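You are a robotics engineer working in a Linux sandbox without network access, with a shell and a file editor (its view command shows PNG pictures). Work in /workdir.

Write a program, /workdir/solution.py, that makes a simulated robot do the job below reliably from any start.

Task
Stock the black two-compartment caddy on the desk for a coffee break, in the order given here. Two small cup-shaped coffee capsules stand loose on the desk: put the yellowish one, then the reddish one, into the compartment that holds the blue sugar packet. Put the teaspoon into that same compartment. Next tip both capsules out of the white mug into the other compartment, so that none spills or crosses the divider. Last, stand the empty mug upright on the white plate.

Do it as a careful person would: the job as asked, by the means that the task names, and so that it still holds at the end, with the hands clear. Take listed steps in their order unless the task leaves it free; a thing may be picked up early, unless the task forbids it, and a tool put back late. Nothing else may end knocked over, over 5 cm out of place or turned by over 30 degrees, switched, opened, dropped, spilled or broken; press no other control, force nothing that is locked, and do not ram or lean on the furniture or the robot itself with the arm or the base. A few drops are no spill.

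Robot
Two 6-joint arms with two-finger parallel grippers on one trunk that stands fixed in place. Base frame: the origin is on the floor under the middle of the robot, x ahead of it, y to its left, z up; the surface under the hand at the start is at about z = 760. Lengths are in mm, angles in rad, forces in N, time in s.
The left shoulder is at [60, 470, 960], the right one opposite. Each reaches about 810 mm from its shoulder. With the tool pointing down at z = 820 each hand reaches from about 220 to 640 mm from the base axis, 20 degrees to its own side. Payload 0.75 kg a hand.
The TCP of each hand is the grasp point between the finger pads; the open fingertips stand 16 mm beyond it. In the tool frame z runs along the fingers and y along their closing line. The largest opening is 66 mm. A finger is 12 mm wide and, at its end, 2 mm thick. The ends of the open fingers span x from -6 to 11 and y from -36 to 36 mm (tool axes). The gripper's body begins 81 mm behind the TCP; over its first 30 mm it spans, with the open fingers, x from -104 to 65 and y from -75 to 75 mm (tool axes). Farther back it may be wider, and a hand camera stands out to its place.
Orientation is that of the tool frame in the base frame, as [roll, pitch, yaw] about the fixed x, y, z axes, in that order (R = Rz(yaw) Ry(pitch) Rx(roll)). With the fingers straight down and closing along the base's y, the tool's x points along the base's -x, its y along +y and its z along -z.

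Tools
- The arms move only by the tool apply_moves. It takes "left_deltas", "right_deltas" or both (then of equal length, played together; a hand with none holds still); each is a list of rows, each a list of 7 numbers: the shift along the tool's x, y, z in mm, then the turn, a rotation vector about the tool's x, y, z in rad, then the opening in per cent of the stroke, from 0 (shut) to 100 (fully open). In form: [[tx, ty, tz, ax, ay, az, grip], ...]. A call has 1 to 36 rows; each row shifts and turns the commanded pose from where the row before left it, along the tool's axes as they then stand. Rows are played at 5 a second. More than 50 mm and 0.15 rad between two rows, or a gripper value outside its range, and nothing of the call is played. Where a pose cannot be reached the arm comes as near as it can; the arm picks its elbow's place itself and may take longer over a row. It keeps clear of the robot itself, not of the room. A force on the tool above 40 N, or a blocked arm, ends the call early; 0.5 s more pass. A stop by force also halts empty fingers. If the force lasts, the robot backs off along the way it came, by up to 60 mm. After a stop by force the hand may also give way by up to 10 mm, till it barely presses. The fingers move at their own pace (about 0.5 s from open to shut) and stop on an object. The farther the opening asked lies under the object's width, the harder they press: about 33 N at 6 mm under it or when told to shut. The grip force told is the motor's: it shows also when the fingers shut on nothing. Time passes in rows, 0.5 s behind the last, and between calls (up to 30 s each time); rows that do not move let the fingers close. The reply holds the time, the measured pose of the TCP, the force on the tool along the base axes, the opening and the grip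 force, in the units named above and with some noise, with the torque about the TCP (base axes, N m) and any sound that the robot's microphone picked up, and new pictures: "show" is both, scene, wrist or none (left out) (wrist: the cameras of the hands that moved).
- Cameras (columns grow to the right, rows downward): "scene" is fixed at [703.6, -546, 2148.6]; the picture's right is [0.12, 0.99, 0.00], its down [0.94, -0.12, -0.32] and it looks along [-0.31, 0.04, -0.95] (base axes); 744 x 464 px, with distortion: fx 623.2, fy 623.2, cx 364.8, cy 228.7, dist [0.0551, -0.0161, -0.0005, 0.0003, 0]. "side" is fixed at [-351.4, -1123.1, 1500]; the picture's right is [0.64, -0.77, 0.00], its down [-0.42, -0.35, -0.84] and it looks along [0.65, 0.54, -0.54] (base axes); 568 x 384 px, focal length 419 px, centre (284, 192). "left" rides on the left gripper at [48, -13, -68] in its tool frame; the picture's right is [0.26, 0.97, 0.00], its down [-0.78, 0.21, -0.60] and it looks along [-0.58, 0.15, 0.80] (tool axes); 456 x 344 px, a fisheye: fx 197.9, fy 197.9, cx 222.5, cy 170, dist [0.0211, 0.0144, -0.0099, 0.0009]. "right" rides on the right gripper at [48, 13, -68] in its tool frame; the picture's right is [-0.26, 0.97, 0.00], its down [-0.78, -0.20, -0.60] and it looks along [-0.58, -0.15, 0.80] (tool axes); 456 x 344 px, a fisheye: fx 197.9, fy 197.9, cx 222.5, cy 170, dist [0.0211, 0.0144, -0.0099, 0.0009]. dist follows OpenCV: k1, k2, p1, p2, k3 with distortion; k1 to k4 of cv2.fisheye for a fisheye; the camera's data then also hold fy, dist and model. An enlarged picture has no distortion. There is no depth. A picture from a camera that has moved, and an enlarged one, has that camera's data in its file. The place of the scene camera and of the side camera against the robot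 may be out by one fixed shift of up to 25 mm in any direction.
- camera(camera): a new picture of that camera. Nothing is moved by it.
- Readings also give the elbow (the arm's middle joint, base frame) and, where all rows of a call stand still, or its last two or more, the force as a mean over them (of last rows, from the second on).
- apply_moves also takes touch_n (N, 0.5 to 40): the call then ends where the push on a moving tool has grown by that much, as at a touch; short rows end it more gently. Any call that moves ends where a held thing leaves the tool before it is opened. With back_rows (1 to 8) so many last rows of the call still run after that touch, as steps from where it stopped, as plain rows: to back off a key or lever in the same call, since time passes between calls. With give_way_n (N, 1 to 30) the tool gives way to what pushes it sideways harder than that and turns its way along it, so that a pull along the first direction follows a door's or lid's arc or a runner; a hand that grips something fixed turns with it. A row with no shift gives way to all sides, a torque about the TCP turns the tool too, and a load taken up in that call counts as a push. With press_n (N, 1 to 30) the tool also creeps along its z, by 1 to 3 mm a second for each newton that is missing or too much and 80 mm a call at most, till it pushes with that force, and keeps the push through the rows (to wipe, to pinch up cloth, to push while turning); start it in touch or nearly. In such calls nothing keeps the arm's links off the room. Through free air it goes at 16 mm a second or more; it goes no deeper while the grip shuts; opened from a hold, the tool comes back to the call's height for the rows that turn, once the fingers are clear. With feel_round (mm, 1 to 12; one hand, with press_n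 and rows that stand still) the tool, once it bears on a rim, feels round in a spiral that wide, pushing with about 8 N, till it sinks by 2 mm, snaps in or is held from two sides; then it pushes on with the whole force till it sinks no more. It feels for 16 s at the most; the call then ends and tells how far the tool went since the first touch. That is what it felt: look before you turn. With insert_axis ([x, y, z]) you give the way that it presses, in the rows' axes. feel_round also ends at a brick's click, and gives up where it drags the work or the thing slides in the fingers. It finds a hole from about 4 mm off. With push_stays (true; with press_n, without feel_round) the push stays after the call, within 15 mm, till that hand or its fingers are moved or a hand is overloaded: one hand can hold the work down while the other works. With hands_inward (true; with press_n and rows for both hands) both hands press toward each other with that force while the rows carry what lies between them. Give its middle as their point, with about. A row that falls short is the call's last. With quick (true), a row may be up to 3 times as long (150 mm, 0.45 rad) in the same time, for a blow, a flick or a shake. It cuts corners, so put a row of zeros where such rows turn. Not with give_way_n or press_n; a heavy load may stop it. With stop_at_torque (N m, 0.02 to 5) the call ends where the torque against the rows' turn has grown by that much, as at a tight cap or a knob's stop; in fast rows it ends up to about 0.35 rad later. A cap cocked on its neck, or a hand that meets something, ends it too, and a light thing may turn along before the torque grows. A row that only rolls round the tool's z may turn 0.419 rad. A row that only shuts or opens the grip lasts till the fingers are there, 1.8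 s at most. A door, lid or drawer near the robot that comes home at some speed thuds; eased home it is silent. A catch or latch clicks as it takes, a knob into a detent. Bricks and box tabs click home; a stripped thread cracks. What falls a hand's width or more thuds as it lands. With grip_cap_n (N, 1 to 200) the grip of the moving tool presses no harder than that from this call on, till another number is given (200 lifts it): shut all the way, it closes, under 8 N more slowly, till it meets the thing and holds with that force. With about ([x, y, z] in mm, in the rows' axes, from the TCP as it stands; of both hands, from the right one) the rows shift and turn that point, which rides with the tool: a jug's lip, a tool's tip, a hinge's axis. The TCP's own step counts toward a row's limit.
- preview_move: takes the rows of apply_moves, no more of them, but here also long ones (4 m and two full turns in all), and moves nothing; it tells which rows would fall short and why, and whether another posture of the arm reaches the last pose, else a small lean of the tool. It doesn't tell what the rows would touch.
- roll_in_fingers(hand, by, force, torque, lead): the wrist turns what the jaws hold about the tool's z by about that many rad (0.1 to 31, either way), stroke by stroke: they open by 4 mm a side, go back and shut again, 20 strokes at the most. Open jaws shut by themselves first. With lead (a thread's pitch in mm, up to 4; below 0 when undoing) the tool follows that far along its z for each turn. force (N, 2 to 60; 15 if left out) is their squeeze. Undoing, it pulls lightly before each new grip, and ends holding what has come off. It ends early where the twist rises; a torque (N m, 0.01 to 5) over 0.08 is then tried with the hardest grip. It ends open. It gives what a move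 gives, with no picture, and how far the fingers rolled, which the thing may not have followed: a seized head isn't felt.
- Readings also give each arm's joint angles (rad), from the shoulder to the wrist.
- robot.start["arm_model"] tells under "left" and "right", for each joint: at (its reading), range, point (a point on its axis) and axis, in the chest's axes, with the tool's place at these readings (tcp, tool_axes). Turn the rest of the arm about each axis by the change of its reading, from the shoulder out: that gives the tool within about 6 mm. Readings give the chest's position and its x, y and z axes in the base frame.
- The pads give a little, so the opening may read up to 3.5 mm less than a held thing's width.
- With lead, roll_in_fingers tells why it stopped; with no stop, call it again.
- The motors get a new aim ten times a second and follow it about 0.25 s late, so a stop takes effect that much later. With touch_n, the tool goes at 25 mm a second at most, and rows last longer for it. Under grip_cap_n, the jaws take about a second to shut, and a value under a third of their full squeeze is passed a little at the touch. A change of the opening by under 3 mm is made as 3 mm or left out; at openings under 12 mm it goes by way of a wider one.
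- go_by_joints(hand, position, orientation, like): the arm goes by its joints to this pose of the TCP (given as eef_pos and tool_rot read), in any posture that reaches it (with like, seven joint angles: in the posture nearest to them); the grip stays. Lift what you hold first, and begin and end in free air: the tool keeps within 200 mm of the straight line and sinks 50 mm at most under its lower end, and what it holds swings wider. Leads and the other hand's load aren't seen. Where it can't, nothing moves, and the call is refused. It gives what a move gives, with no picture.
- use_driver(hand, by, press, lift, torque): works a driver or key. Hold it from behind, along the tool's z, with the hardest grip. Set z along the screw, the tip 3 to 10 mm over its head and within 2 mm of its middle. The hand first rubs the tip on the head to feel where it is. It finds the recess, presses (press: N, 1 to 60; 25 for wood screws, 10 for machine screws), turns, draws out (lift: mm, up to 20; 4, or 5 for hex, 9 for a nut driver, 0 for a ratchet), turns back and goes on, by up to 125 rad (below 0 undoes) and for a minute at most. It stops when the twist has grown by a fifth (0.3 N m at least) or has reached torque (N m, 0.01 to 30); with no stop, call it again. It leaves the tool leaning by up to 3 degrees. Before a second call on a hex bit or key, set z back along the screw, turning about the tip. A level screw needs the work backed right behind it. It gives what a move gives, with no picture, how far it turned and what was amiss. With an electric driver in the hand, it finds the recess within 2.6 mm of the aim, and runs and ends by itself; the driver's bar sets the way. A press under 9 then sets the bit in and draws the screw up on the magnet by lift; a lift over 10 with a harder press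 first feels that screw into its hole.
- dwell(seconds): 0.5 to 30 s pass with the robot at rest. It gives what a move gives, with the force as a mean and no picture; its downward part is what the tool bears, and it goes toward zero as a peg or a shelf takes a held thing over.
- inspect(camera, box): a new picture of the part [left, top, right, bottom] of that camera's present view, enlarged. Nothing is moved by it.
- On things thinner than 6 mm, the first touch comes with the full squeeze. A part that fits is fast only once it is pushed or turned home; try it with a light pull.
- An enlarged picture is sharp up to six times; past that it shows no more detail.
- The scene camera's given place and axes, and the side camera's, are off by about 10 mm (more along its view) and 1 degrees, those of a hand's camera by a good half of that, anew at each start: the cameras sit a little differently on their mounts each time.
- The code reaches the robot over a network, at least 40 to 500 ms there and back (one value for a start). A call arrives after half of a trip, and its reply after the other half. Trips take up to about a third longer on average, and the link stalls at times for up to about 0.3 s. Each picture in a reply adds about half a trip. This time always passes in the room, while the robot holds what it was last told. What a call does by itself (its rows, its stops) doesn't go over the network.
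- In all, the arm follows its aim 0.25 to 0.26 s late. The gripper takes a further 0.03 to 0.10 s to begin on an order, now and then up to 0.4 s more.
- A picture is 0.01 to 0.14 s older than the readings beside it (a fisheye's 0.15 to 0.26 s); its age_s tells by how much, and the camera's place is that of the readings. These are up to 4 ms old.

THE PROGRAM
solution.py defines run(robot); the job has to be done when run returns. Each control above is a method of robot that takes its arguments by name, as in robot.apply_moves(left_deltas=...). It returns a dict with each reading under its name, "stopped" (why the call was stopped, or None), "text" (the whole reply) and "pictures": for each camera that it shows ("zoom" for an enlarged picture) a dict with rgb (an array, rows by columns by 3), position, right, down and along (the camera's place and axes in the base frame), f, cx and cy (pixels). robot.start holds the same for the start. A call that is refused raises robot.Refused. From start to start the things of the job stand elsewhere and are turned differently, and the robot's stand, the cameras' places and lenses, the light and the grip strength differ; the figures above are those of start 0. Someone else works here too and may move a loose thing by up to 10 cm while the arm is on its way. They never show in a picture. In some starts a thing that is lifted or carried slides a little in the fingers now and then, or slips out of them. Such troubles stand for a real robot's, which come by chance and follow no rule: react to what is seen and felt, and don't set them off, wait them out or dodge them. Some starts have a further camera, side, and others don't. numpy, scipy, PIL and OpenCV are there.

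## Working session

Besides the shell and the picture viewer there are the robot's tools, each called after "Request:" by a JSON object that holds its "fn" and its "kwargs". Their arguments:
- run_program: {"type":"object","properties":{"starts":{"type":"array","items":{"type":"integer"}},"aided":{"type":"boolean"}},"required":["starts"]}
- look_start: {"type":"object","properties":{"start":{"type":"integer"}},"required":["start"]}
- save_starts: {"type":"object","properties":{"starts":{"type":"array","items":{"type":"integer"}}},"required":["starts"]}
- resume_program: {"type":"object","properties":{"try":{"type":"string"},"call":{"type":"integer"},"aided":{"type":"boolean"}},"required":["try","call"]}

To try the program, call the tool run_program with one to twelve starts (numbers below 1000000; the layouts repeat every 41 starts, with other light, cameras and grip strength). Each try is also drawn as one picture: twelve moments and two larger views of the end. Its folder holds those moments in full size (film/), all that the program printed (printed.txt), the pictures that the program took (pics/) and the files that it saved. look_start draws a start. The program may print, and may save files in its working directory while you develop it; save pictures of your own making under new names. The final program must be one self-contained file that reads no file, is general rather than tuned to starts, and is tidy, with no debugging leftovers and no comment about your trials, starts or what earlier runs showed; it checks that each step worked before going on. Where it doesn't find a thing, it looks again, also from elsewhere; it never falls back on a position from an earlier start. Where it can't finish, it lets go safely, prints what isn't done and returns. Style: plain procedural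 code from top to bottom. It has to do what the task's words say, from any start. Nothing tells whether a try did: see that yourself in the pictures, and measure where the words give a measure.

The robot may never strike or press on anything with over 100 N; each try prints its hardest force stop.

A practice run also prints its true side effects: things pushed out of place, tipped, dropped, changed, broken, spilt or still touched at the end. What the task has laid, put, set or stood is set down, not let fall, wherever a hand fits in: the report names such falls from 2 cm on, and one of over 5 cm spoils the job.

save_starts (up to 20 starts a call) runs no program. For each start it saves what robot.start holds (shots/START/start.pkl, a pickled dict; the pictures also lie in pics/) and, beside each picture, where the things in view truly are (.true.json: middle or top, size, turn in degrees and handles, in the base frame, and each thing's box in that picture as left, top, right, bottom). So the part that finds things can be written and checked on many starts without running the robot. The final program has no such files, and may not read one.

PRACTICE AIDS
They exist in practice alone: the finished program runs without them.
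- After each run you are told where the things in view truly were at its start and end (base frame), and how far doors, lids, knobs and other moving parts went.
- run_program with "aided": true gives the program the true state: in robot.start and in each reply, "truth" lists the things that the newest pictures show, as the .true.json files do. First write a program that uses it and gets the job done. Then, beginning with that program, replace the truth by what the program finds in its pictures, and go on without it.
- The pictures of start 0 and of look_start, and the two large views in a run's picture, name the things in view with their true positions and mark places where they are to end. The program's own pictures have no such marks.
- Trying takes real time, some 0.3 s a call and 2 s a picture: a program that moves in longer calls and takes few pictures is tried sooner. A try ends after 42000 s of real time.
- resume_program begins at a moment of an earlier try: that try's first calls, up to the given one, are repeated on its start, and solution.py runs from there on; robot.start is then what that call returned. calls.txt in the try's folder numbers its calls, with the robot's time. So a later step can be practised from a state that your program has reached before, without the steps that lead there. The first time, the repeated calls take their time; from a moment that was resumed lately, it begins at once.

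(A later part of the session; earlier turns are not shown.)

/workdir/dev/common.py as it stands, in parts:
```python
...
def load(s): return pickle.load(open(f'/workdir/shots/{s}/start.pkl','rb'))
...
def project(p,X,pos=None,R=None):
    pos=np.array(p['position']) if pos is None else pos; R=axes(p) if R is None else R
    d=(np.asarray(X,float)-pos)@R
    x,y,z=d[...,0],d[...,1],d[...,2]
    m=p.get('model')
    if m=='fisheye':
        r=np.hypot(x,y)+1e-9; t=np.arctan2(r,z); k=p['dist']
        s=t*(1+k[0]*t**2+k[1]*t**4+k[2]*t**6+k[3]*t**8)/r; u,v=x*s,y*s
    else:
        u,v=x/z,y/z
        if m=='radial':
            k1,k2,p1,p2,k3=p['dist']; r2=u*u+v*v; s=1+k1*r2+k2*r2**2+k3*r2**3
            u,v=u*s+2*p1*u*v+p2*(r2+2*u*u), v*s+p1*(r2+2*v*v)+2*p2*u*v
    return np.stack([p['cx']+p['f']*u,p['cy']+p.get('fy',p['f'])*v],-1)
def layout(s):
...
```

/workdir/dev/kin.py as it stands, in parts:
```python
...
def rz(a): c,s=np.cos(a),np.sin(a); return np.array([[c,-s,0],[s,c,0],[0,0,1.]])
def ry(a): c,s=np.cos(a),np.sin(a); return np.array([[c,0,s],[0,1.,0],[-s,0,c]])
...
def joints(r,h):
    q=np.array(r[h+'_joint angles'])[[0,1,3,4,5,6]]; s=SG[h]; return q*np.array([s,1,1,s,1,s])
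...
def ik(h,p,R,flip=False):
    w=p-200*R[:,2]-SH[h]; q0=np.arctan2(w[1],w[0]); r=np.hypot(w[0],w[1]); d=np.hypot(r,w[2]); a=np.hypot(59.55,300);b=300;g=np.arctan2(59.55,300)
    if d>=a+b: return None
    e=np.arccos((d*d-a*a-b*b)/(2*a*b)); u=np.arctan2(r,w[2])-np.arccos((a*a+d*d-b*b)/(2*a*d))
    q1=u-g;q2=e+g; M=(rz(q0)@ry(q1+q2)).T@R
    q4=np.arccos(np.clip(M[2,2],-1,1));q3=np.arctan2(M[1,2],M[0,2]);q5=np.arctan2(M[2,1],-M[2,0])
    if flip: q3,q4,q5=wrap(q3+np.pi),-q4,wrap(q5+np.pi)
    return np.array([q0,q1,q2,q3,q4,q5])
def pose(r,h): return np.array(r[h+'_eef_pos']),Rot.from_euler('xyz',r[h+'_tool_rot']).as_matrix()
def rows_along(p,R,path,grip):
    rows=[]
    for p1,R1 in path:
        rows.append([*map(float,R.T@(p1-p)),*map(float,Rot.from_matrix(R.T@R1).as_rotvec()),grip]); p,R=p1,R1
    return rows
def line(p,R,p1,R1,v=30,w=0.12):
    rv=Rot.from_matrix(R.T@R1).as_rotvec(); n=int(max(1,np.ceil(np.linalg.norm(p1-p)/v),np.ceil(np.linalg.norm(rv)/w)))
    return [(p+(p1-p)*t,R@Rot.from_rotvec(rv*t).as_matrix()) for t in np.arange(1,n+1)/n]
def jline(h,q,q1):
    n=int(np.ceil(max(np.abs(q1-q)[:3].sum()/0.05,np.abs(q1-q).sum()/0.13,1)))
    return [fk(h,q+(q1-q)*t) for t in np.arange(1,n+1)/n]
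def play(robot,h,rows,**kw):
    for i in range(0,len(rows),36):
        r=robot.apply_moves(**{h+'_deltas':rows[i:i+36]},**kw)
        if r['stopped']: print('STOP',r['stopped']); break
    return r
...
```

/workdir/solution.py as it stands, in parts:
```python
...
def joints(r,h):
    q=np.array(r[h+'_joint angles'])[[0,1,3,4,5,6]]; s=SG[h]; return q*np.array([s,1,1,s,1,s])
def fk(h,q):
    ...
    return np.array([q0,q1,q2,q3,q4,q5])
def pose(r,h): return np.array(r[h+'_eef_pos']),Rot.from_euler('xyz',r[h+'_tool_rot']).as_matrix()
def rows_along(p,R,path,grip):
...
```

View /workdir/runs/008_start13/film.png

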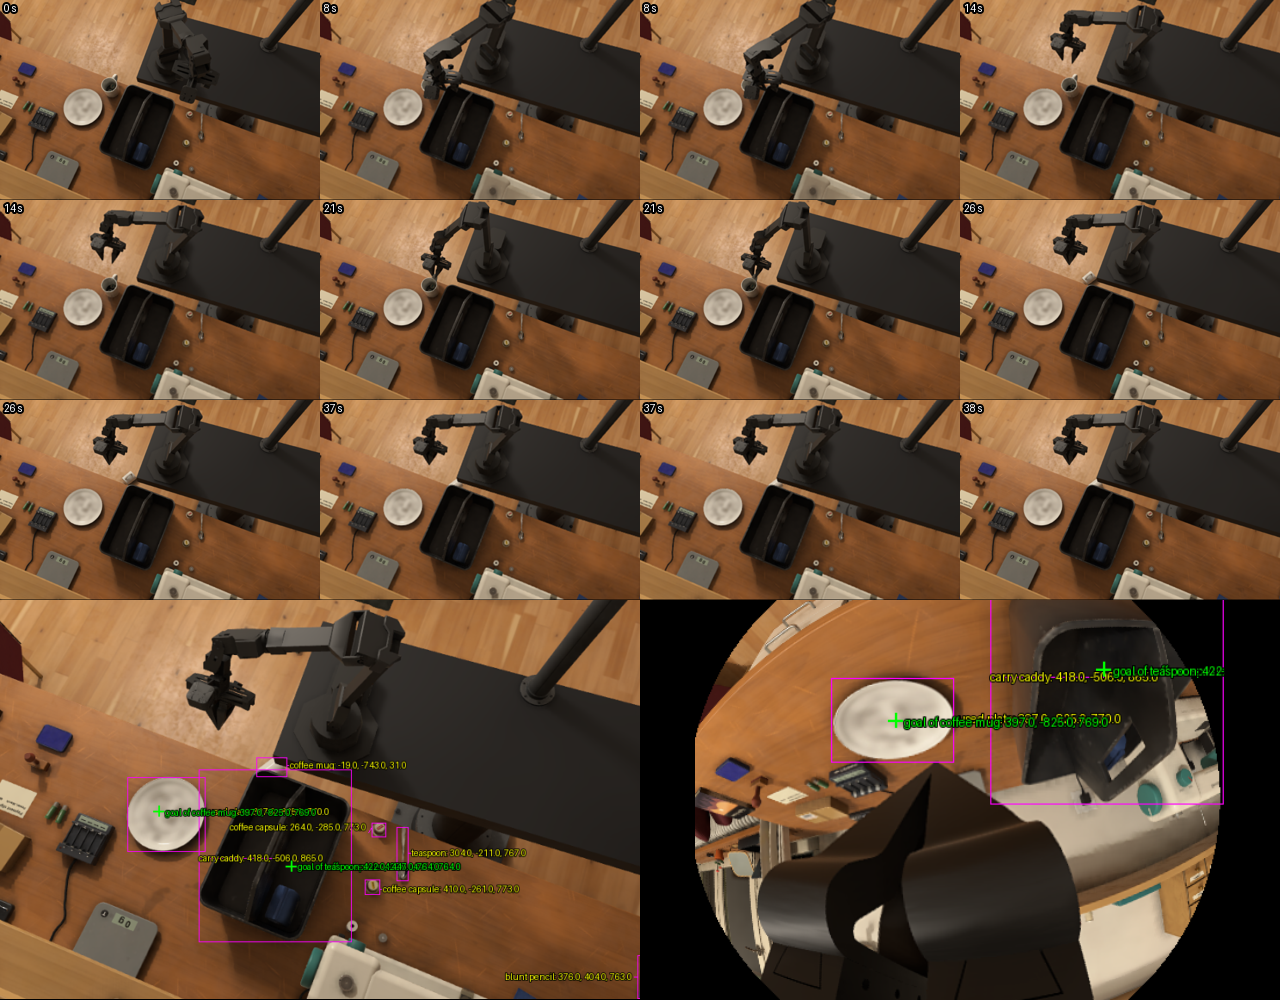

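```bash
cd /workdir
cat > dev/p5.py <<'E'
def run(robot):
    r=robot.start; h='right'
    st=dict(r=r,cmd=pose(r,h),g=100)
    f=open('log.txt','w')
    def mug(): return [t for t in st['r']['truth'] if t['name']=='coffee mug'][0]
    def show(tag):
        r=st['r']; m=mug()
        print(f"{tag}:g{r['right_finger_gap']},F{r['right_gripper_force']:.0f},z{m['foot_top_z'][0]:.0f},t{m['tilt']}",file=f,end=' | ',flush=True)
    def go(path,**kw):
        st['r']=play(robot,h,rows_along(*st['cmd'],path,st['g']),**kw); st['cmd']=pose(st['r'],h) if st['r']['stopped'] else path[-1]
    def lin(p,R,v=20,**kw): go(line(*st['cmd'],p,R,v),**kw)
    def jn(q): go(jline(h,joints(st['r'],h),q))
    def handle(b,a,deep):
        GR=ry(np.pi+np.radians(b))@rz(np.pi); a=np.radians(a); return np.array([42+29.5*np.cos(a),0,52+30*np.sin(a)])+deep*GR[:,2],GR
    V=[('rim0',np.array([0,-38,85.]),ry(np.pi)@rz(np.pi)),('h35d-3',*handle(35,53,-3)),('h35d-9',*handle(35,53,-9)),('h35d5',*handle(35,53,5)),('h35top',*handle(35,68,0)),('h10out',*handle(10,20,-3)),('h55top',*handle(55,60,-6))]
    for k,(name,Gp,GR) in enumerate(V):
        m=mug(); A=rz(np.radians(m['yaw'])); o=np.array([*m['centre'][:2],760])-18.5*A[:,0]
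        if m['tilt']>3: break
        p,R=o+A@Gp,A@GR
        st['g']=60; print('\n'+name,file=f,end=' ')
        if k==0: jn(ik(h,p+[0,0,200],R))
        lin(p+[0,0,80],R); lin(p,R,8,grip_cap_n=200)
        print(((pose(st['r'],h)[0]-p)@R).round(),file=f,end=' ')
        st['g']=0; go([st['cmd']]*3); show('shut')
        lin(p+[0,0,25],R,5,show='wrist'); robot.camera(camera='scene'); go([st['cmd']]); show('lift')
        for F in (24,20,17,14,11,8,6):
            go([st['cmd']]*3,grip_cap_n=F); show(F)
            if mug()['foot_top_z'][0]<=760.5: break
        lin(p,R,5); st['g']=60; go([st['cmd']]*3); lin(p+[0,0,80],R,10); robot.camera(camera='scene'); go([st['cmd']])
E
cat dev/kin.py dev/p5.py > solution.py
```

```text
(no output)
```

Request:
{"fn": "run_program", "kwargs": {"starts": [13], "aided": true}}

```text
start 13: the program ran to its end; ended at 152 s after 100 calls; force stops 0; side effects: none; picture: runs/009_start13/film.png
truly, at the start (base frame, mm): coffee capsule middle [410.0, -261.0, 773.0], turned -152.0 degrees; caddy top [422.0, -447.0, 764.0], turned 176.0 degrees; coffee capsule middle [264.0, -285.0, 773.0], turned -40.0 degrees; teaspoon middle [304.0, -211.0, 767.0], turned 12.0 degrees; coffee mug middle [246.0, -715.0, 807.0], turned 176.0 degrees; caddy top [414.0, -564.0, 764.0], turned 176.0 degrees; coffee capsule middle [281.0, -717.0, 780.0], turned 176.0 degrees; coffee capsule middle [247.0, -715.0, 780.0], turned 176.0 degrees; used plate middle [397.0, -825.0, 770.0], turned 176.0 degrees; sharpener crank middle [372.0, 505.0, 801.0], turned to 0.0 degrees (shut 0.0, open 360.0); shavings drawer middle [362.0, 560.0, 780.0], slid to 0.0 (shut 0.0, open 60.0); blunt pencil middle [377.0, 429.0, 763.0],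 turned 177.0 degrees; stitch selector middle [568.0, -268.0, 965.0], turned to 0.0 degrees (shut 0.0, open 70.0); blunt pencil middle [376.0, 404.0, 763.0], turned 176.0 degrees; winder spindle middle [643.0, -269.0, 1033.0], turned to 0.0 degrees (shut 0.0, open 360.0)
truly, at the end (base frame, mm): coffee capsule middle [410.0, -261.0, 773.0], turned -152.0 degrees; caddy top [422.0, -447.0, 764.0], turned 176.0 degrees; coffee capsule middle [264.0, -285.0, 773.0], turned -40.0 degrees; teaspoon middle [304.0, -211.0, 767.0], turned 12.0 degrees; coffee mug middle [240.0, -717.0, 807.0], turned 176.0 degrees; caddy top [414.0, -564.0, 764.0], turned 176.0 degrees; coffee capsule middle [275.0, -720.0, 780.0], turned 175.0 degrees; coffee capsule middle [241.0, -718.0, 780.0], turned 174.0 degrees; used plate middle [397.0, -825.0, 770.0], turned 176.0 degrees; carry caddy middle [418.0, -506.0, 865.0], turned 176.0 degrees; sharpener crank middle [372.0, 505.0, 801.0], turned to 0.0 degrees (shut 0.0, open 360.0); shavings drawer middle [362.0, 560.0, 780.0], slid to 0.0 (shut 0.0, open 60.0); blunt pencil middle [377.0, 429.0, 763.0], turned 177.0 degrees; blunt pencil middle [376.0, 404.0, 763.0], turned 176.0 degrees; food packet middle [531.0, -454.0, 832.0], turned 176.0 degrees
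truly, parts that move: sharpener crank turns from 0 (shut) to 360 (open) degrees: 0 at the start, 0 to 0 on the way, 0 at the end; shavings drawer slides from 0 (shut) to 60 (open) mm: 0 at the start, 0 to 0 on the way, 0 at the end; stitch selector turns from 0 (shut) to 70 (open) degrees: 0 at the start, 0 to 0 on the way, 0 at the end; winder spindle turns from 0 (shut) to 360 (open) degrees: 0 at the start, 0 to 0 on the way, 0 at the end; handwheel turns from 0 (shut) to 360 (open) degrees: -0 at the start, -0 to -0 on the way, -0 at the end
```

```bash
cd /workdir; cat runs/009_start13/log.txt
```

```text
rim0 [-3.  2. -1.] shut:g3.6,F29,z760,t0 | lift:g3.6,F29,z766,t3 | 24:g3.6,F29,z766,t3 | 20:g3.6,F18,z768,t3 | 17:g3.6,F18,z768,t3 | 14:g3.9,F14,z768,t3 | 11:g3.9,F12,z768,t3 | 8:g3.9,F9,z768,t3 | 6:g3.9,F6,z767,t4 | 
h35d-3 [-2.  3.  2.] shut:g11.2,F29,z760,t0 | lift:g11.2,F29,z772,t1 | 24:g11.2,F29,z772,t1 | 20:g11.4,F17,z767,t4 | 17:g11.2,F17,z758,t11 | 
h35d-9 [-2.  2.  2.] shut:g13.8,F29,z760,t0 | lift:g13.8,F29,z758,t10 | 24:g13.8,F29,z758,t10 | 
h35d5 [-1.  2.  3.] shut:g9.9,F29,z760,t0 | lift:g9.6,F29,z758,t11 | 24:g9.6,F29,z758,t11 | 
h35top [-1.  2.  3.] shut:g18.5,F29,z760,t0 | lift:g17.9,F29,z758,t11 | 24:g17.9,F29,z758,t11 | 
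h10out [-2.  3.  3.] shut:g13.5,F29,z760,t0 | lift:g13.5,F29,z757,t8 | 24:g13.5,F29,z757,t8 | 
h55top [1. 3. 4.] shut:g12.2,F29,z760,t0 | lift:g12.0,F29,z761,t9 | 24:g12.0,F29,z761,t9 | 20:g12.2,F18,z762,t9 | 17:g12.2,F18,z762,t9 | 14:g12.2,F14,z762,t9 | 11:g12.2,F11,z762,t9 | 8:g12.5,F9,z762,t9 | 6:g12.5,F6,z762,t9 | 
```

```bash
cd /workdir
mkdir -p src; cat > src/10_base.py <<'E'
"""Stock the caddy: two capsules and the teaspoon beside the sugar, the mug's capsules
into the other compartment, the mug onto the plate. Lengths in mm, angles in rad."""
import cv2
import numpy as np
from scipy import ndimage
from scipy.optimize import least_squares
from scipy.spatial.transform import Rotation

DESK = 760.0
UP = np.array([0.0, 0.0, 1.0])
SHOULDER = {"left": np.array([60.0, 470, 960]), "right": np.array([60.0, -470, 960])}
MIRROR = {"left": -1, "right": 1}
JOINT_LOW = np.array([-3.054, -1.815, 0.035, -3.054, -1.832, -3.054])
JOINT_HIGH = np.array([3.054, 1.221, 3.106, 3.054, 2.199, 3.054])
UPPER_ARM = np.array([59.55, 0, 300])
FOREARM, WRIST_TO_TCP, STROKE = 300.0, 200.0, 66.0
FINGERTIP = np.array([3.0, 0, 16])          # the point between the fingertips, tool frame

# The things' sizes; heights count from the desk.
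CADDY_RIM, CADDY_TOP, CADDY_FLOOR = 117.0, 210.0, 4.0
MUG_RADIUS, MUG_HEIGHT = 40.0, 95.0
PLATE_RADIUS, PLATE_RIM, PLATE_WELL = 99.5, 19.0, 9.0


# ---------------------------------------------------------------- geometry

def turn(axis, angle):
    """Rotation matrices about the x (0), y (1) or z (2) axis."""
    angle = np.asarray(angle, float)
    i, j = (axis + 1) % 3, (axis + 2) % 3
    m = np.zeros(angle.shape + (3, 3))
    m[..., axis, axis] = 1
    m[..., i, i] = m[..., j, j] = np.cos(angle)
    m[..., j, i] = np.sin(angle)
    m[..., i, j] = -np.sin(angle)
    return m


def spin(vector):
    """Rotation matrices of rotation vectors."""
    vector = np.asarray(vector, float)
    return Rotation.from_rotvec(vector.reshape(-1, 3)).as_matrix().reshape(vector.shape + (3,))


def xyz(x, y, z):
    return np.stack(np.broadcast_arrays(x, y, z), -1).astype(float)


def wrap(angle):
    return (angle + np.pi) % (2 * np.pi) - np.pi


def placed(spot, points):
    """Points of a thing that stands on the desk at spot = (x, y, yaw), in the base frame."""
    return np.asarray(points, float) @ turn(2, spot[2]).T + [spot[0], spot[1], DESK]


def local(spot, points):
    return (points - np.array([spot[0], spot[1], DESK])) @ turn(2, spot[2])


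def ring(radius, z, n=48):
    a = np.arange(n) * 2 * np.pi / n
    return xyz(radius * np.cos(a), radius * np.sin(a), z)


def rounded(half_x, half_y, radius, z):
    a = (np.arange(4)[:, None] + np.linspace(0.001, 0.999, 7)).ravel() * np.pi / 2
    c, s = np.cos(a), np.sin(a)
    return xyz(np.sign(c) * (half_x - radius) + radius * c, np.sign(s) * (half_y - radius) + radius * s, z)


def oblong(x0, x1, y0, y1, z):
    return xyz([x0, x1, x1, x0], [y0, y0, y1, y1], z)


def along(corners, step):
    """Evenly spaced points round a closed polygon."""
    corners = np.vstack([corners, corners[:1]])
    length = np.r_[0, np.cumsum(np.linalg.norm(np.diff(corners, axis=0), axis=1))]
    at = np.arange(0, length[-1], step)
    return np.stack([np.interp(at, length, c) for c in corners.T], -1)


def forward(hand, q):
    """TCP, tool axes and elbow for joint angles q."""
    q = np.asarray(q, float)
    axes = turn(2, q[..., 0]) @ turn(1, q[..., 1])
    elbow = SHOULDER[hand] + axes @ UPPER_ARM
    axes = axes @ turn(1, q[..., 2])
    wrist = elbow + FOREARM * axes[..., 2]
    axes = axes @ turn(2, q[..., 3]) @ turn(1, q[..., 4]) @ turn(2, q[..., 5])
    return wrist + WRIST_TO_TCP * axes[..., 2], axes, elbow


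def inverse(hand, tcp, axes):
    """Joint angles (elbow up, wrist bent forward) for a tool pose, and the reach to spare."""
    wrist = tcp - WRIST_TO_TCP * axes[..., 2] - SHOULDER[hand]
    upper, crank = np.linalg.norm(UPPER_ARM), np.arctan2(UPPER_ARM[0], UPPER_ARM[2])
    far = np.linalg.norm(wrist, axis=-1)
    bend = np.arccos(np.clip((far ** 2 - upper ** 2 - FOREARM ** 2) / (2 * upper * FOREARM), -1, 1))
    rise = np.arctan2(FOREARM * np.sin(bend), upper + FOREARM * np.cos(bend))
    q0 = np.arctan2(wrist[..., 1], wrist[..., 0])
    q1 = np.arccos(wrist[..., 2] / far) - rise - crank
    q2 = bend + crank
    m = np.swapaxes(turn(2, q0) @ turn(1, q1 + q2), -1, -2) @ axes
    q3 = np.arctan2(m[..., 1, 2], m[..., 0, 2])
    q4 = np.arccos(np.clip(m[..., 2, 2], -1, 1))
    q5 = np.arctan2(m[..., 2, 1], -m[..., 2, 0])
    return np.stack([q0, q1, q2, q3, q4, q5], -1), upper + FOREARM - far


def read_joints(reply, hand):
    s = MIRROR[hand]
    return np.array(reply[hand + "_joint angles"])[[0, 1, 3, 4, 5, 6]] * [s, 1, 1, s, 1, s]


E
cat > src/20_vision.py <<'E'
# ---------------------------------------------------------------- shapes, each a list of convex parts

def finger_parts(gap):
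    """The tapered ends of both fingers, tool frame."""
    end = np.vstack([oblong(-1.7, 8.8, 0, 2, 16), oblong(-19.7, 17.8, 4.5, 23, -34)])
    return [(end + [0, gap / 2, 0]) * [1, side, 1] for side in (-1, 1)]


def handle_parts():
    a = np.linspace(-np.pi / 2, np.pi / 2, 7)
    cuts = [xyz(42 + np.array([25, 34, 34, 25]) * np.cos(t), [-7, -7, 7, 7],
                52 + np.array([25, 34, 34, 25]) * np.sin(t)) for t in a]
    return [np.vstack(pair) for pair in zip(cuts, cuts[1:])]


SHAPES = {
    "caddy": [np.vstack([rounded(179.5, 129.5, 35, CADDY_RIM - 0.5), rounded(179.5, 129.5, 35, CADDY_RIM - 4.5)]),
              np.vstack([rounded(176, 126, 32, CADDY_RIM - 5), rounded(162.4, 110.6, 28, 0)]),
              np.vstack([oblong(-172, 172, -4, 4, CADDY_RIM), oblong(-100, 100, -4, 4, CADDY_TOP)])],
    "plate": [np.vstack([ring(PLATE_RADIUS, PLATE_RIM), ring(60, 0)])],
    "mug": [np.vstack([ring(MUG_RADIUS, MUG_HEIGHT - 1), ring(38, 3)])] + handle_parts(),
}
TOP = {"caddy": CADDY_RIM, "plate": PLATE_RIM, "mug": MUG_HEIGHT}
PLATFORM = np.vstack([oblong(-200, 180, -625, 625, 835), oblong(-200, 180, -625, 625, 800)])


# ---------------------------------------------------------------- cameras

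def project(cam, points):
    """Pixels of points in the base frame."""
    x, y, z = np.moveaxis((points - cam["position"]) @ cam["axes"], -1, 0)
    if cam.get("model") == "fisheye":
        r = np.hypot(x, y) + 1e-9
        t = np.minimum(np.arctan2(r, z), 1.7)
        scale = t * np.polyval([*cam["dist"][::-1], 1], t * t) / r
        u, v = x * scale, y * scale
    else:
        z = np.maximum(z, 1e-3)
        u, v = np.clip(x / z, -20, 20), np.clip(y / z, -20, 20)
        if "dist" in cam:
            k1, k2, p1, p2, k3 = cam["dist"]
            r2 = np.minimum(u * u + v * v, 2)
            scale = np.polyval([k3, k2, k1, 1], r2)
            u, v = (u * scale + 2 * p1 * u * v + p2 * (r2 + 2 * u * u),
                    v * scale + 2 * p2 * u * v + p1 * (r2 + 2 * v * v))
    return np.stack([cam["cx"] + cam["f"] * u, cam["cy"] + cam.get("fy", cam["f"]) * v], -1)


def nudged(cam, change):
    """The camera shifted by change[:3] and turned by change[3:]."""
    return dict(cam, position=cam["position"] + change[:3], axes=spin(change[3:6]) @ cam["axes"])


def shot_of(picture, source, reply):
    """A picture with what the robot read beside it."""
    axes = Rotation.from_matrix(np.stack([picture[k] for k in ("right", "down", "along")], 1)).as_matrix()
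    shot = dict(picture, source=source, axes=axes, position=np.array(picture["position"], float))
    if source in SHOULDER:
        tool = Rotation.from_euler("xyz", reply[source + "_tool_rot"]).as_matrix()
        shot.update(joints=read_joints(reply, source), gap=reply[source + "_finger_gap"],
                    mount=((shot["position"] - reply[source + "_eef_pos"]) @ tool, tool.T @ axes))
    return shot


def corrected(shot, errors):
    """The shot with its camera where it truly is. A fixed camera's errors are a shift and a turn;
    a hand's are six joint offsets, then the shift and turn of its camera on the mount."""
    error = errors[shot["source"]]
    if shot["source"] not in SHOULDER:
        return nudged(shot, error)
    tcp, tool, _ = forward(shot["source"], shot["joints"] + error[:6])
    return dict(shot, tcp=tcp, tool=tool, position=tcp + tool @ (shot["mount"][0] + error[6:9]),
                axes=tool @ spin(error[9:12]) @ shot["mount"][1])


def sample(image, pixels):
    pixels = np.asarray(pixels, np.float32)
    flat = pixels if pixels.ndim == 3 else pixels[None]
    values = cv2.remap(image, flat[..., 0], flat[..., 1], cv2.INTER_LINEAR)
    return values if pixels.ndim == 3 else values[0]


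def outline(eye, part, step):
    """Points on the edges of a convex part that bound it as seen from the eye, clockwise."""
    rays = part - eye
    rays = rays / np.linalg.norm(rays, axis=1, keepdims=True)
    view = -UP if rays[:, 2].max() < -0.05 else rays.mean(0)
    right = np.cross(view, np.eye(3)[np.argmin(np.abs(view))])
    flat = rays @ np.stack([right, np.cross(view, right)], 1) / np.maximum(rays @ view, 0.01)[:, None]
    return along(part[cv2.convexHull(flat.astype(np.float32) * 1000, returnPoints=False)[:, 0]], step)


def covered(cam, parts):
    """Mask of the pixels that the parts cover."""
    mask = np.zeros(cam["rgb"].shape[:2], np.float32)
    for part in parts:
        edge = outline(cam["position"], part, np.ptp(part, axis=0).max() / 25)
        cv2.fillPoly(mask, [np.round(project(cam, edge) * 8).astype(np.int32)], 1, shift=3)
    return mask


def lens_mask(cam):
    rows, cols = np.indices(cam["rgb"].shape[:2])
    reach = 1.1 * cam["f"] if cam.get("model") == "fisheye" else np.inf
    return (np.hypot(cols - cam["cx"], rows - cam["cy"]) < reach).astype(np.float32)


def open_view(cam):
    """Mask of the pixels where neither the robot nor what it holds hides the room."""
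    parts = [PLATFORM]
    if "tool" in cam:
        root = np.vstack([oblong(-22, 20, 3, 25, -32), oblong(-30, 29, 4, 28, -52), oblong(-30, 29, 5, 28, -64)])
        own = finger_parts(cam["gap"]) + [(root + [0, cam["gap"] / 2, 0]) * [1, side, 1] for side in (-1, 1)]
        parts += [cam["tcp"] + part @ cam["tool"].T for part in own + cam.get("held", [])]
    return cv2.erode(lens_mask(cam) * (1 - covered(cam, parts)), np.ones((7, 7)))


def top_view(cam, centre, half, height, step):
    """The picture laid out on a level plane, with its pixels sorted into soft colour classes.
    Rows run along the base's x, columns along its y."""
    half = np.broadcast_to(half, 2)
    xs, ys = (centre[i] + step * np.arange(-(half[i] // step), half[i] // step + 1) for i in (0, 1))
    points = xyz(xs[:, None], ys[None, :], DESK + height)
    pixels = project(cam, points)
    rgb = sample(cv2.GaussianBlur(cam["rgb"].astype(np.float32), (0, 0), 0.7), pixels)
    seen = (sample(open_view(cam), pixels) > 0.99).astype(np.float32)
    return dict(colours(rgb, seen, cam["rgb"]), points=points, seen=seen, step=step, height=height, cam=cam)


def ramp(value, zero, one):
    return np.clip((value - zero) / (one - zero), 0, 1).astype(np.float32)


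def colours(rgb, seen, whole):
    """Colour classes, judged against the desk's wood so that light and colour cast drop out."""
    pool = np.vstack([rgb[seen > 0], whole[::12, ::12].reshape(-1, 3)]) + 6.0
    r, g, b = pool.T
    orange = pool[(r > 1.15 * g) & (r < 2.3 * g) & (g > 1.25 * b) & (r > 40)]
    wood = np.median(orange, 0) if len(orange) else np.array([160.0, 105, 60])
    r, g, b = np.moveaxis(np.log((rgb + 6) / wood), -1, 0)
    greener, bluer = g - r, b - g
    unlike = ramp(np.hypot(1.6 * greener, bluer), 0.16, 0.38)
    dark = ramp(r, -0.45, -0.8) * unlike
    red = ramp(greener, -0.12, -0.3) * ramp(bluer, 0.1, 0.3)
    yellow = ramp(greener - bluer, 0.15, 0.35) * ramp(greener, 0.08, 0.18) * (1 - dark)
    blue = ramp(np.log((rgb[..., 2] + 6) / (rgb[..., 0] + 6)), 0.15, 0.4) * ramp(bluer - greener, 0.15, 0.3)
    grey = ramp(greener, 0.08, 0.2) * ramp(bluer, 0.05, 0.22) * (1 - yellow) * (1 - blue)
    return dict(rgb=rgb, light=g.astype(np.float32), unlike=unlike, dark=dark, red=red, yellow=yellow,
                blue=blue, grey=grey, white=grey * ramp(g, -0.5, -0.15))


def sketch(view, layers, at, half):
    """How layers of (part, value), given round the point `at`, would look in the top view."""
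    n = int(half // view["step"])
    image = np.zeros((2 * n + 1, 2 * n + 1), np.uint8)
    eye = view["cam"]["position"] - [at[0], at[1], DESK]
    for part, value in layers:
        flat = eye[:2] + (part - eye)[:, :2] * ((view["height"] - eye[2]) / np.minimum(part[:, 2:] - eye[2], -5))
        hull = cv2.convexHull(np.round((flat[:, ::-1] / view["step"] + n) * 16).astype(np.int32))
        cv2.fillConvexPoly(image, hull, value, shift=4)
    return image


def share(view, image, mask):
    """For each place, the mean of the image under the mask; what is hidden counts as undecided."""
    kernel = mask.astype(np.float32) / max(mask.sum(), 1)
    return 0.5 + cv2.filter2D((image - 0.5) * view["seen"], -1, kernel, borderType=cv2.BORDER_CONSTANT)


def surround(view, mask, near, far):
    away = ndimage.distance_transform_edt(~mask) * view["step"]
    return (away > near) & (away <= far)


def best_place(view, score, yaw):
    at = np.unravel_index(np.argmax(score), score.shape)
    return float(score[at]), np.array([*view["points"][at][:2], yaw])


def spot_large(cam, name, centre, half, yaws, seen_from=None):
    """Rough place of the caddy, plate or mug by its colour and silhouette: (score, spot)."""
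    size, step = {"caddy": (280, 6), "plate": (130, 4), "mug": (150, 3)}[name]
    view = top_view(cam, centre, np.add(half, size), TOP[name], step)
    inside = outside = view["dark" if name == "caddy" else "white"]
    if name == "plate":
        inside = inside * ramp(view["light"], 0.15, 0.35)
    if name == "mug":
        inside = (view["grey"] + inside) / 2
    within = np.all(np.abs(view["points"][..., :2] - centre[:2]) <= half, -1)
    found = []
    for yaw in yaws:
        mask = sketch(view, [(part @ turn(2, yaw).T, 1) for part in SHAPES[name]],
                      centre if seen_from is None else seen_from, size) > 0
        border = mask & surround(view, ~mask, 0, 20)
        score = ((share(view, inside, mask) + share(view, inside, border)) / 2
                 - share(view, outside, surround(view, mask, 0, 4 * step)))
        found.append(best_place(view, score * within, yaw))
    return max(found, key=lambda f: f[0])


# ---------------------------------------------------------------- fitting outlines to edges

def in_base(cam, spots, name, points):
    return cam["tcp"] + points @ cam["tool"].T if name == "fingers" else placed(spots[name], points)


def expected_edges(cam, spots, name):
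    """Points of a thing's outline that should show against the background: (own frame, pixels, normals)."""
    fingers = name == "fingers"
    parts = finger_parts(cam["gap"]) if fingers else SHAPES[name]
    eye = (cam["position"] - cam["tcp"]) @ cam["tool"] if fingers else local(spots[name], cam["position"])
    points = [outline(eye, part, 2.0 if fingers else 5.0 if name == "mug" else 9.0) for part in parts]
    ahead = np.vstack([np.roll(p, -1, 0) for p in points])
    points = (np.vstack(points) + ahead) / 2
    pixels = project(cam, in_base(cam, spots, name, points))
    tangent = project(cam, in_base(cam, spots, name, ahead)) - pixels
    normals = tangent[:, ::-1] * [1, -1] / (np.linalg.norm(tangent, axis=1, keepdims=True) + 1e-9)
    if fingers:
        keep = (points[:, 2] > -28) & (sample(lens_mask(cam), pixels) > 0.99)
    else:
        view = open_view(cam)
        things = covered(cam, [placed(spots[n], p) for n in SHAPES if n in spots for p in SHAPES[n]])
        keep = (sample(view * (1 - things), pixels + 3 * normals) > 0.99) & (sample(view, pixels - 3 * normals) > 0.99)
    return points[keep], pixels[keep], normals[keep]


def edge_image(cam, name, blur):
    """An image whose values rise from the thing to the wood round it."""
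    r, _, b = np.moveaxis(cam["rgb"].astype(np.float32), -1, 0)
    image = r - 0.5 * b if name in ("caddy", "fingers") else 0.3 * r - b
    return cv2.GaussianBlur(image, (0, 0), blur) / float(np.percentile(r, 80) + 10)


def find_edges(cam, spots, name, reach):
    """The edges found within `reach` pixels of a thing's expected outline: (name, points, pixels, normals)."""
    points, pixels, normals = expected_edges(cam, spots, name)
    if len(points) == 0:
        return name, points, pixels, normals
    steps = np.arange(-reach - 1, reach + 1.1, 0.25)
    profile = sample(edge_image(cam, name, 0.7), pixels[:, None] + steps[:, None] * normals[:, None])
    slope = ndimage.gaussian_filter1d(profile, 2.5, axis=1, order=1, mode="nearest") * 4
    best = np.argmax(slope * (1 - 0.3 * (steps / (reach + 1)) ** 2), 1)
    keep = (slope[np.arange(len(best)), best] > 0.025) & (np.abs(steps[best]) <= reach)
    return name, points[keep], (pixels + steps[best, None] * normals)[keep], normals[keep]


def misfit(cam, spots, edges):
    """Distances in pixels between found edges and the outlines."""
    return np.concatenate([np.sum((project(cam, in_base(cam, spots, name, points)) - pixels) * normals, 1)
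                           for name, points, pixels, normals in edges])


def solve(residuals, start, spread, scale):
    """Robust least squares for values that are expected within `spread` of zero."""
    def weighed(x):
        r = residuals(x * spread) / scale
        return np.r_[np.sign(r) * np.sqrt(np.log1p(r * r)), 2 * x]
    return least_squares(weighed, start / spread, max_nfev=25, ftol=1e-4, diff_step=None).x * spread


def align(cam, spots):
    """Turn and shift a hand camera till the large things' outlines lie on their edges."""
    tries = np.radians(np.mgrid[-11:12:1.5, -11:12:1.5, -12:13:2].reshape(3, -1).T)
    score = np.zeros(len(tries))
    for name in SHAPES:
        points, _, normals = expected_edges(cam, spots, name)
        if len(points):
            image, view = edge_image(cam, name, 2.0), open_view(cam)
            rays = placed(spots[name], points[::2]) - cam["position"]
            pixels = project(cam, cam["position"] + rays @ spin(tries))
            outer, inner = pixels + 4 * normals[::2], pixels - 4 * normals[::2]
            rise = np.clip(sample(image, outer) - sample(image, inner), -0.1, 0.3)
            score += np.sum(rise * sample(view, outer) * sample(view, inner), 1)
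    change = np.r_[0, 0, 0, tries[np.argmax(score)]]
    for reach in (10, 6, 3):
        edges = [find_edges(nudged(cam, change), spots, name, reach) for name in SHAPES]
        change = solve(lambda x: misfit(nudged(cam, x), spots, edges), change,
                       np.array([30, 30, 30, 0.15, 0.15, 0.15]), reach / 4)
    return nudged(cam, change)


ERROR_SPREAD = {
    "scene": np.r_[15, 15, 25, np.radians([1, 1, 1])],
    "left": np.r_[np.radians([0.4, 0.7, 0.7, 4, 2, 4]), 5, 5, 5, np.radians([0.6, 0.6, 0.6])],
}
ERROR_SPREAD["right"] = ERROR_SPREAD["left"]
SPOT_SPREAD = np.array([100, 100, 0.5])


def adjust(world, shots, edges, sources, names, scale):
    """Fit the errors of the given cameras and the places of the given things to all the edges."""
    errors, spots = world["errors"], world["spots"]
    spread = [ERROR_SPREAD[s] for s in sources] + [SPOT_SPREAD] * len(names)

    def unpack(x):
        values = np.split(x, np.cumsum([len(s) for s in spread]))
        return ({**errors, **dict(zip(sources, values))},
                {**spots, **{n: spots[n] + v for n, v in zip(names, values[len(sources):])}})

    def residuals(x):
        new_errors, new_spots = unpack(x)
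        return np.concatenate([misfit(corrected(s, new_errors), new_spots, e) for s, e in zip(shots, edges)])

    start = np.concatenate([errors[s] for s in sources] + [np.zeros(3)] * len(names))
    world["errors"], world["spots"] = unpack(solve(residuals, start, np.concatenate(spread), scale))


def refine(world, shots, sources, names, reaches, using=tuple(SHAPES)):
    """Search for edges ever closer to the outlines, and fit to them each time."""
    for reach in reaches:
        cams = [corrected(s, world["errors"]) for s in shots]
        edges = [[find_edges(c, world["spots"], n, reach) for n in using if n != "fingers" or "tool" in c]
                 for c in cams]
        adjust(world, shots, edges, sources, names, max(reach / 4, 0.6))


def agreement(world, shot, name):
    """The share of a thing's visible outline that lies on an edge, and the number of such points."""
    cam = corrected(shot, world["errors"])
    good = len(find_edges(cam, world["spots"], name, 1.5)[1])
    return good / max(len(expected_edges(cam, world["spots"], name)[0]), 1), good


def survey(world, shot):
    """Find the caddy, plate and mug anywhere in a picture of the scene camera; tells whether all were found."""
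    cam = corrected(shot, world["errors"])
    full_turn = np.radians(np.arange(0, 360, 15))
    for name, yaws in (("caddy", np.radians(np.arange(-90, 90, 5))), ("plate", [0.0]), ("mug", full_turn[::2])):
        _, spot = spot_large(cam, name, np.array([400, 0]), [450, 1200], yaws, cam["position"])
        score, spot = spot_large(cam, name, spot, 40, full_turn if name == "mug" else yaws)
        world.setdefault("dbg", {})[name] = score
        if score < 0.35:
            return False
        world["spots"][name] = spot
    refine(world, [shot], ["scene"], list(SHAPES), (8, 4, 2))
    return True


E
cat > build.sh <<'E'
#!/bin/sh
cd /workdir; cat src/[0-9]*.py > dev/sol.py
E
chmod +x build.sh; ./build.sh; cd dev; cat > t_scene.py <<'E'
from common import *
import sol as S,time
def new(): return dict(errors={'scene':np.zeros(6),'left':np.zeros(12),'right':np.zeros(12)},spots={})
if __name__=='__main__':
  for s in range(0,60):
    d=load(s);L=layout(s);w=new();t=time.time();sh=S.shot_of(d['pictures']['scene'],'scene',d)
    ok=S.survey(w,sh);sp=w['spots']
    if not ok: print(s,'FAIL',w['dbg']);continue
    f=lambda c,p:S.local(c,np.r_[p[:2],760])[:2]
    print(s,np.array(list(w['dbg'].values())),(sp['caddy']-L['caddy'])[:2].round(),np.degrees(sp['caddy'][2]-L['caddy'][2]).round(1),[(f(sp['caddy'],sp[n])-f(L['caddy'],L[n])).round().tolist() for n in('plate','mug')],np.degrees(S.wrap(sp['mug'][2]-L['mug'][2])).round(),np.array([S.agreement(w,sh,n)[0] for n in S.SHAPES]),round(time.time()-t,1))
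E
python3 t_scene.py
```

```text
0 [0.84 0.83 0.51] [ 6. 17.] -0.9 [[6.0, 0.0], [276.0, -241.0]] -154.0 [0.83 1.   0.47] 2.2
1 [0.92 0.89 0.56] [ 3. 17.] -0.2 [[-2.0, 1.0], [-418.0, 363.0]] -2.0 [0.95 1.   0.58] 2.2
2 [0.87 0.88 0.54] [12. 13.] -0.7 [[5.0, -1.0], [268.0, -242.0]] -158.0 [0.88 1.   0.59] 2.2
3 [0.75 0.68 0.56] [5. 7.] -0.4 [[2.0, -0.0], [264.0, -246.0]] -152.0 [0.94 1.   0.67] 2.2
4 [0.84 0.71 0.58] [ 0. 11.] -1.3 [[4.0, -1.0], [273.0, -246.0]] 29.0 [0.87 1.   0.67] 2.2
5 [0.86 0.85 0.53] [-4. 15.] 0.9 [[-2.0, 0.0], [266.0, -247.0]] -148.0 [0.91 1.   0.53] 2.2
6 [0.86 0.9  0.64] [-11.  -1.] -0.6 [[0.0, 2.0], [2.0, 0.0]] -0.0 [0.89 1.   0.88] 2.1
7 [0.84 0.91 0.65] [-5. 16.] 0.5 [[0.0, 2.0], [249.0, -447.0]] -61.0 [0.91 1.   0.45] 2.2
8 [0.86 0.89 0.75] [2. 8.] -0.8 [[1.0, 1.0], [1.0, -0.0]] -0.0 [0.98 1.   1.  ] 2.2
9 [0.78 0.8  0.57] [-19.  25.] -0.1 [[1.0, 1.0], [151.0, 202.0]] -16.0 [0.87 0.89 0.  ] 2.2
10 [0.82 0.76 0.5 ] [-10.   6.] -0.3 [[-1.0, -0.0], [241.0, -252.0]] -169.0 [0.88 1.   0.54] 2.2
11 [0.84 0.81 0.57] [ 0. 40.] 0.7 [[0.0, 1.0], [272.0, -247.0]] 27.0 [0.88 1.   0.68] 2.1
12 [0.92 0.79 0.56] [10. 14.] -0.2 [[-1.0, 3.0], [-373.0, 696.0]] -119.0 [1.   1.   0.73] 2.2
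13 [0.85 0.89 0.5 ] [-4. 26.] -0.1 [[6.0, 1.0], [263.0, -466.0]] -81.0 [0.84 1.   0.36] 2.2
14 [0.81 0.87 0.6 ] [ 1. 13.] -1.5 [[4.0, -0.0], [-315.0, 485.0]] -125.0 [0.93 1.   0.62] 2.1
15 [0.87 0.89 0.54] [24.  7.] -0.1 [[2.0, -0.0], [265.0, -240.0]] -160.0 [0.82 1.   0.5 ] 2.2
16 [0.86 0.83 0.61] [ 4. 17.] -0.7 [[4.0, 1.0], [-253.0, 601.0]] -147.0 [0.9  1.   0.53] 2.3
17 [0.85 0.9  0.54] [19. 17.] 1.0 [[0.0, 2.0], [-391.0, 427.0]] 105.0 [0.93 1.   0.45] 2.1
18 [0.82 0.75 0.55] [12. 13.] 0.2 [[-1.0, 1.0], [270.0, -245.0]] 26.0 [0.9  1.   0.67] 2.1
19 [0.86 0.86 0.52] [-11.  14.] 0.2 [[0.0, 0.0], [-325.0, 599.0]] -124.0 [0.99 1.   0.5 ] 2.1
20 [0.85 0.84 0.56] [-13.  -1.] 0.7 [[-1.0, 2.0], [99.0, 219.0]] 11.0 [0.89 1.   0.  ] 2.1
21 [0.93 0.81 0.51] [11.  7.] -0.7 [[2.0, 0.0], [277.0, -260.0]] -52.0 [0.84 1.   0.44] 2.2
22 [0.9  0.82 0.52] [-12.  -7.] 0.1 [[-3.0, 3.0], [260.0, -225.0]] 148.0 [0.9  1.   0.56] 1.9
23 [0.85 0.8  0.52] [-16.  29.] 1.5 [[-2.0, 1.0], [269.0, -238.0]] 29.0 [0.98 1.   0.61] 1.9
24 [0.9  0.86 0.55] [-13.  10.] -0.1 [[-0.0, 0.0], [262.0, -251.0]] -144.0 [0.89 1.   0.64] 1.8
25 [0.89 0.87 0.54] [10. -6.] -0.7 [[5.0, 1.0], [-382.0, 434.0]] 2.0 [0.95 1.   0.59] 1.8
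26 [0.8  0.87 0.54] [-18.  -5.] -1.5 [[4.0, 0.0], [272.0, -245.0]] 24.0 [0.87 1.   0.69] 1.9
27 FAIL {'caddy': 0.7168022394180298, 'plate': 0.8920905590057373, 'mug': 0.30423209071159363}
28 [0.84 0.89 0.51] [-1.  5.] -0.5 [[2.0, 1.0], [266.0, -232.0]] -168.0 [0.87 1.   0.51] 1.9
29 [0.77 0.82 0.64] [11.  1.] 0.0 [[1.0, 1.0], [253.0, -441.0]] 63.0 [0.79 1.   0.56] 1.8
30 [0.84 0.88 0.53] [-26.   3.] 0.2 [[-2.0, 1.0], [262.0, -226.0]] 144.0 [0.89 1.   0.52] 1.8
31 [0.7  0.87 0.67] [4. 9.] -0.3 [[2.0, 3.0], [1.0, -1.0]] -0.0 [0.85 1.   0.83] 1.8
32 [0.89 0.89 0.54] [12. 31.] -0.5 [[3.0, 2.0], [-336.0, 399.0]] 88.0 [0.9  1.   0.44] 1.8
33 [0.74 0.9  0.67] [-25.   0.] -0.1 [[-2.0, 2.0], [241.0, -450.0]] -69.0 [0.86 1.   0.52] 1.9
34 [0.81 0.91 0.57] [-8. 25.] 0.5 [[-1.0, 1.0], [-73.0, 219.0]] -155.0 [0.91 1.   0.49] 1.8
35 [0.85 0.83 0.48] [ 2. 17.] 0.7 [[-5.0, -0.0], [259.0, -225.0]] 57.0 [0.99 1.   0.6 ] 1.9
36 [0.84 0.87 0.62] [ 7. 21.] 0.1 [[3.0, 5.0], [251.0, -425.0]] -93.0 [0.87 1.   0.52] 1.8
37 [0.87 0.79 0.5 ] [-23.  41.] -0.2 [[1.0, 1.0], [261.0, -255.0]] -144.0 [0.85 1.   0.56] 1.8
38 [0.8  0.87 0.55] [-24.   9.] -2.5 [[1.0, 1.0], [264.0, -235.0]] 141.0 [0.9  1.   0.55] 1.9
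39 [0.91 0.86 0.7 ] [12. 23.] 1.0 [[0.0, 4.0], [1.0, -1.0]] 4.0 [1.   1.   0.96] 1.8
40 [0.9  0.83 0.46] [-15.  10.] -0.7 [[1.0, 0.0], [249.0, -429.0]] 65.0 [0.96 1.   0.55] 1.9
41 [0.86 0.87 0.47] [-13.  15.] -0.3 [[-1.0, 1.0], [481.0, 1145.0]] -70.0 [0.94 1.   0.31] 1.8
42 [0.89 0.84 0.64] [-4. 13.] -0.8 [[1.0, 1.0], [250.0, -432.0]] 63.0 [0.81 1.   0.6 ] 1.8
43 [0.81 0.9  0.51] [-18.   5.] 0.4 [[1.0, 7.0], [260.0, -222.0]] 149.0 [0.71 1.   0.55] 1.9
44 [0.77 0.78 0.56] [-21.  21.] -0.8 [[1.0, -0.0], [53.0, 242.0]] 28.0 [0.92 1.   0.  ] 1.8
45 [0.87 0.88 0.54] [-5. -4.] -0.3 [[2.0, 0.0], [254.0, -239.0]] 173.0 [0.94 1.   0.6 ] 1.8
46 [0.88 0.81 0.55] [-17.  27.] -0.3 [[0.0, 1.0], [68.0, 203.0]] -180.0 [0.99 1.   0.  ] 1.8
47 [0.74 0.92 0.62] [-24.   4.] -0.7 [[-0.0, 1.0], [0.0, -2.0]] 3.0 [0.95 1.   0.98] 1.8
48 [0.87 0.87 0.5 ] [-6. 15.] -0.0 [[5.0, 2.0], [270.0, -232.0]] -164.0 [0.85 1.   0.5 ] 1.8
49 [0.76 0.85 0.54] [24.  2.] -0.3 [[1.0, 2.0], [272.0, -245.0]] 28.0 [0.91 1.   0.66] 1.9
50 [0.85 0.78 0.55] [7. 8.] -0.4 [[1.0, 1.0], [179.0, 196.0]] -16.0 [0.86 1.   0.  ] 1.9
51 [0.72 0.92 0.72] [ 1. 18.] 0.4 [[-2.0, 1.0], [-2.0, -0.0]] 2.0 [0.84 1.   0.94] 1.9
52 [0.89 0.9  0.55] [-14.  14.] 0.7 [[-1.0, 2.0], [59.0, 225.0]] 175.0 [0.98 1.   0.  ] 1.8
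53 [0.8  0.91 0.77] [-1. -4.] 0.7 [[-1.0, -0.0], [-1.0, -0.0]] 1.0 [0.98 1.   1.  ] 1.8
54 [0.86 0.9  0.54] [20. 15.] -0.4 [[0.0, 1.0], [267.0, -243.0]] -153.0 [0.9  1.   0.51] 1.8
55 [0.75 0.9  0.56] [11.  7.] -1.0 [[4.0, -0.0], [273.0, -247.0]] 25.0 [0.89 1.   0.68] 1.8
56 [0.74 0.87 0.52] [-8. -9.] -0.0 [[4.0, -3.0], [268.0, -238.0]] -164.0 [0.82 1.   0.55] 1.8
57 [0.86 0.86 0.52] [13. 16.] 0.1 [[3.0, 2.0], [-352.0, 628.0]] -63.0 [1.  1.  0.5] 1.8
58 [0.9  0.83 0.61] [ 2. -5.] -0.2 [[-1.0, 1.0], [-253.0, 500.0]] -144.0 [1.   1.   0.44] 1.8
59 [0.85 0.85 0.74] [-24.  42.] -0.8 [[-3.0, 1.0], [247.0, -478.0]] -112.0 [0.99 1.   0.48] 1.9
```

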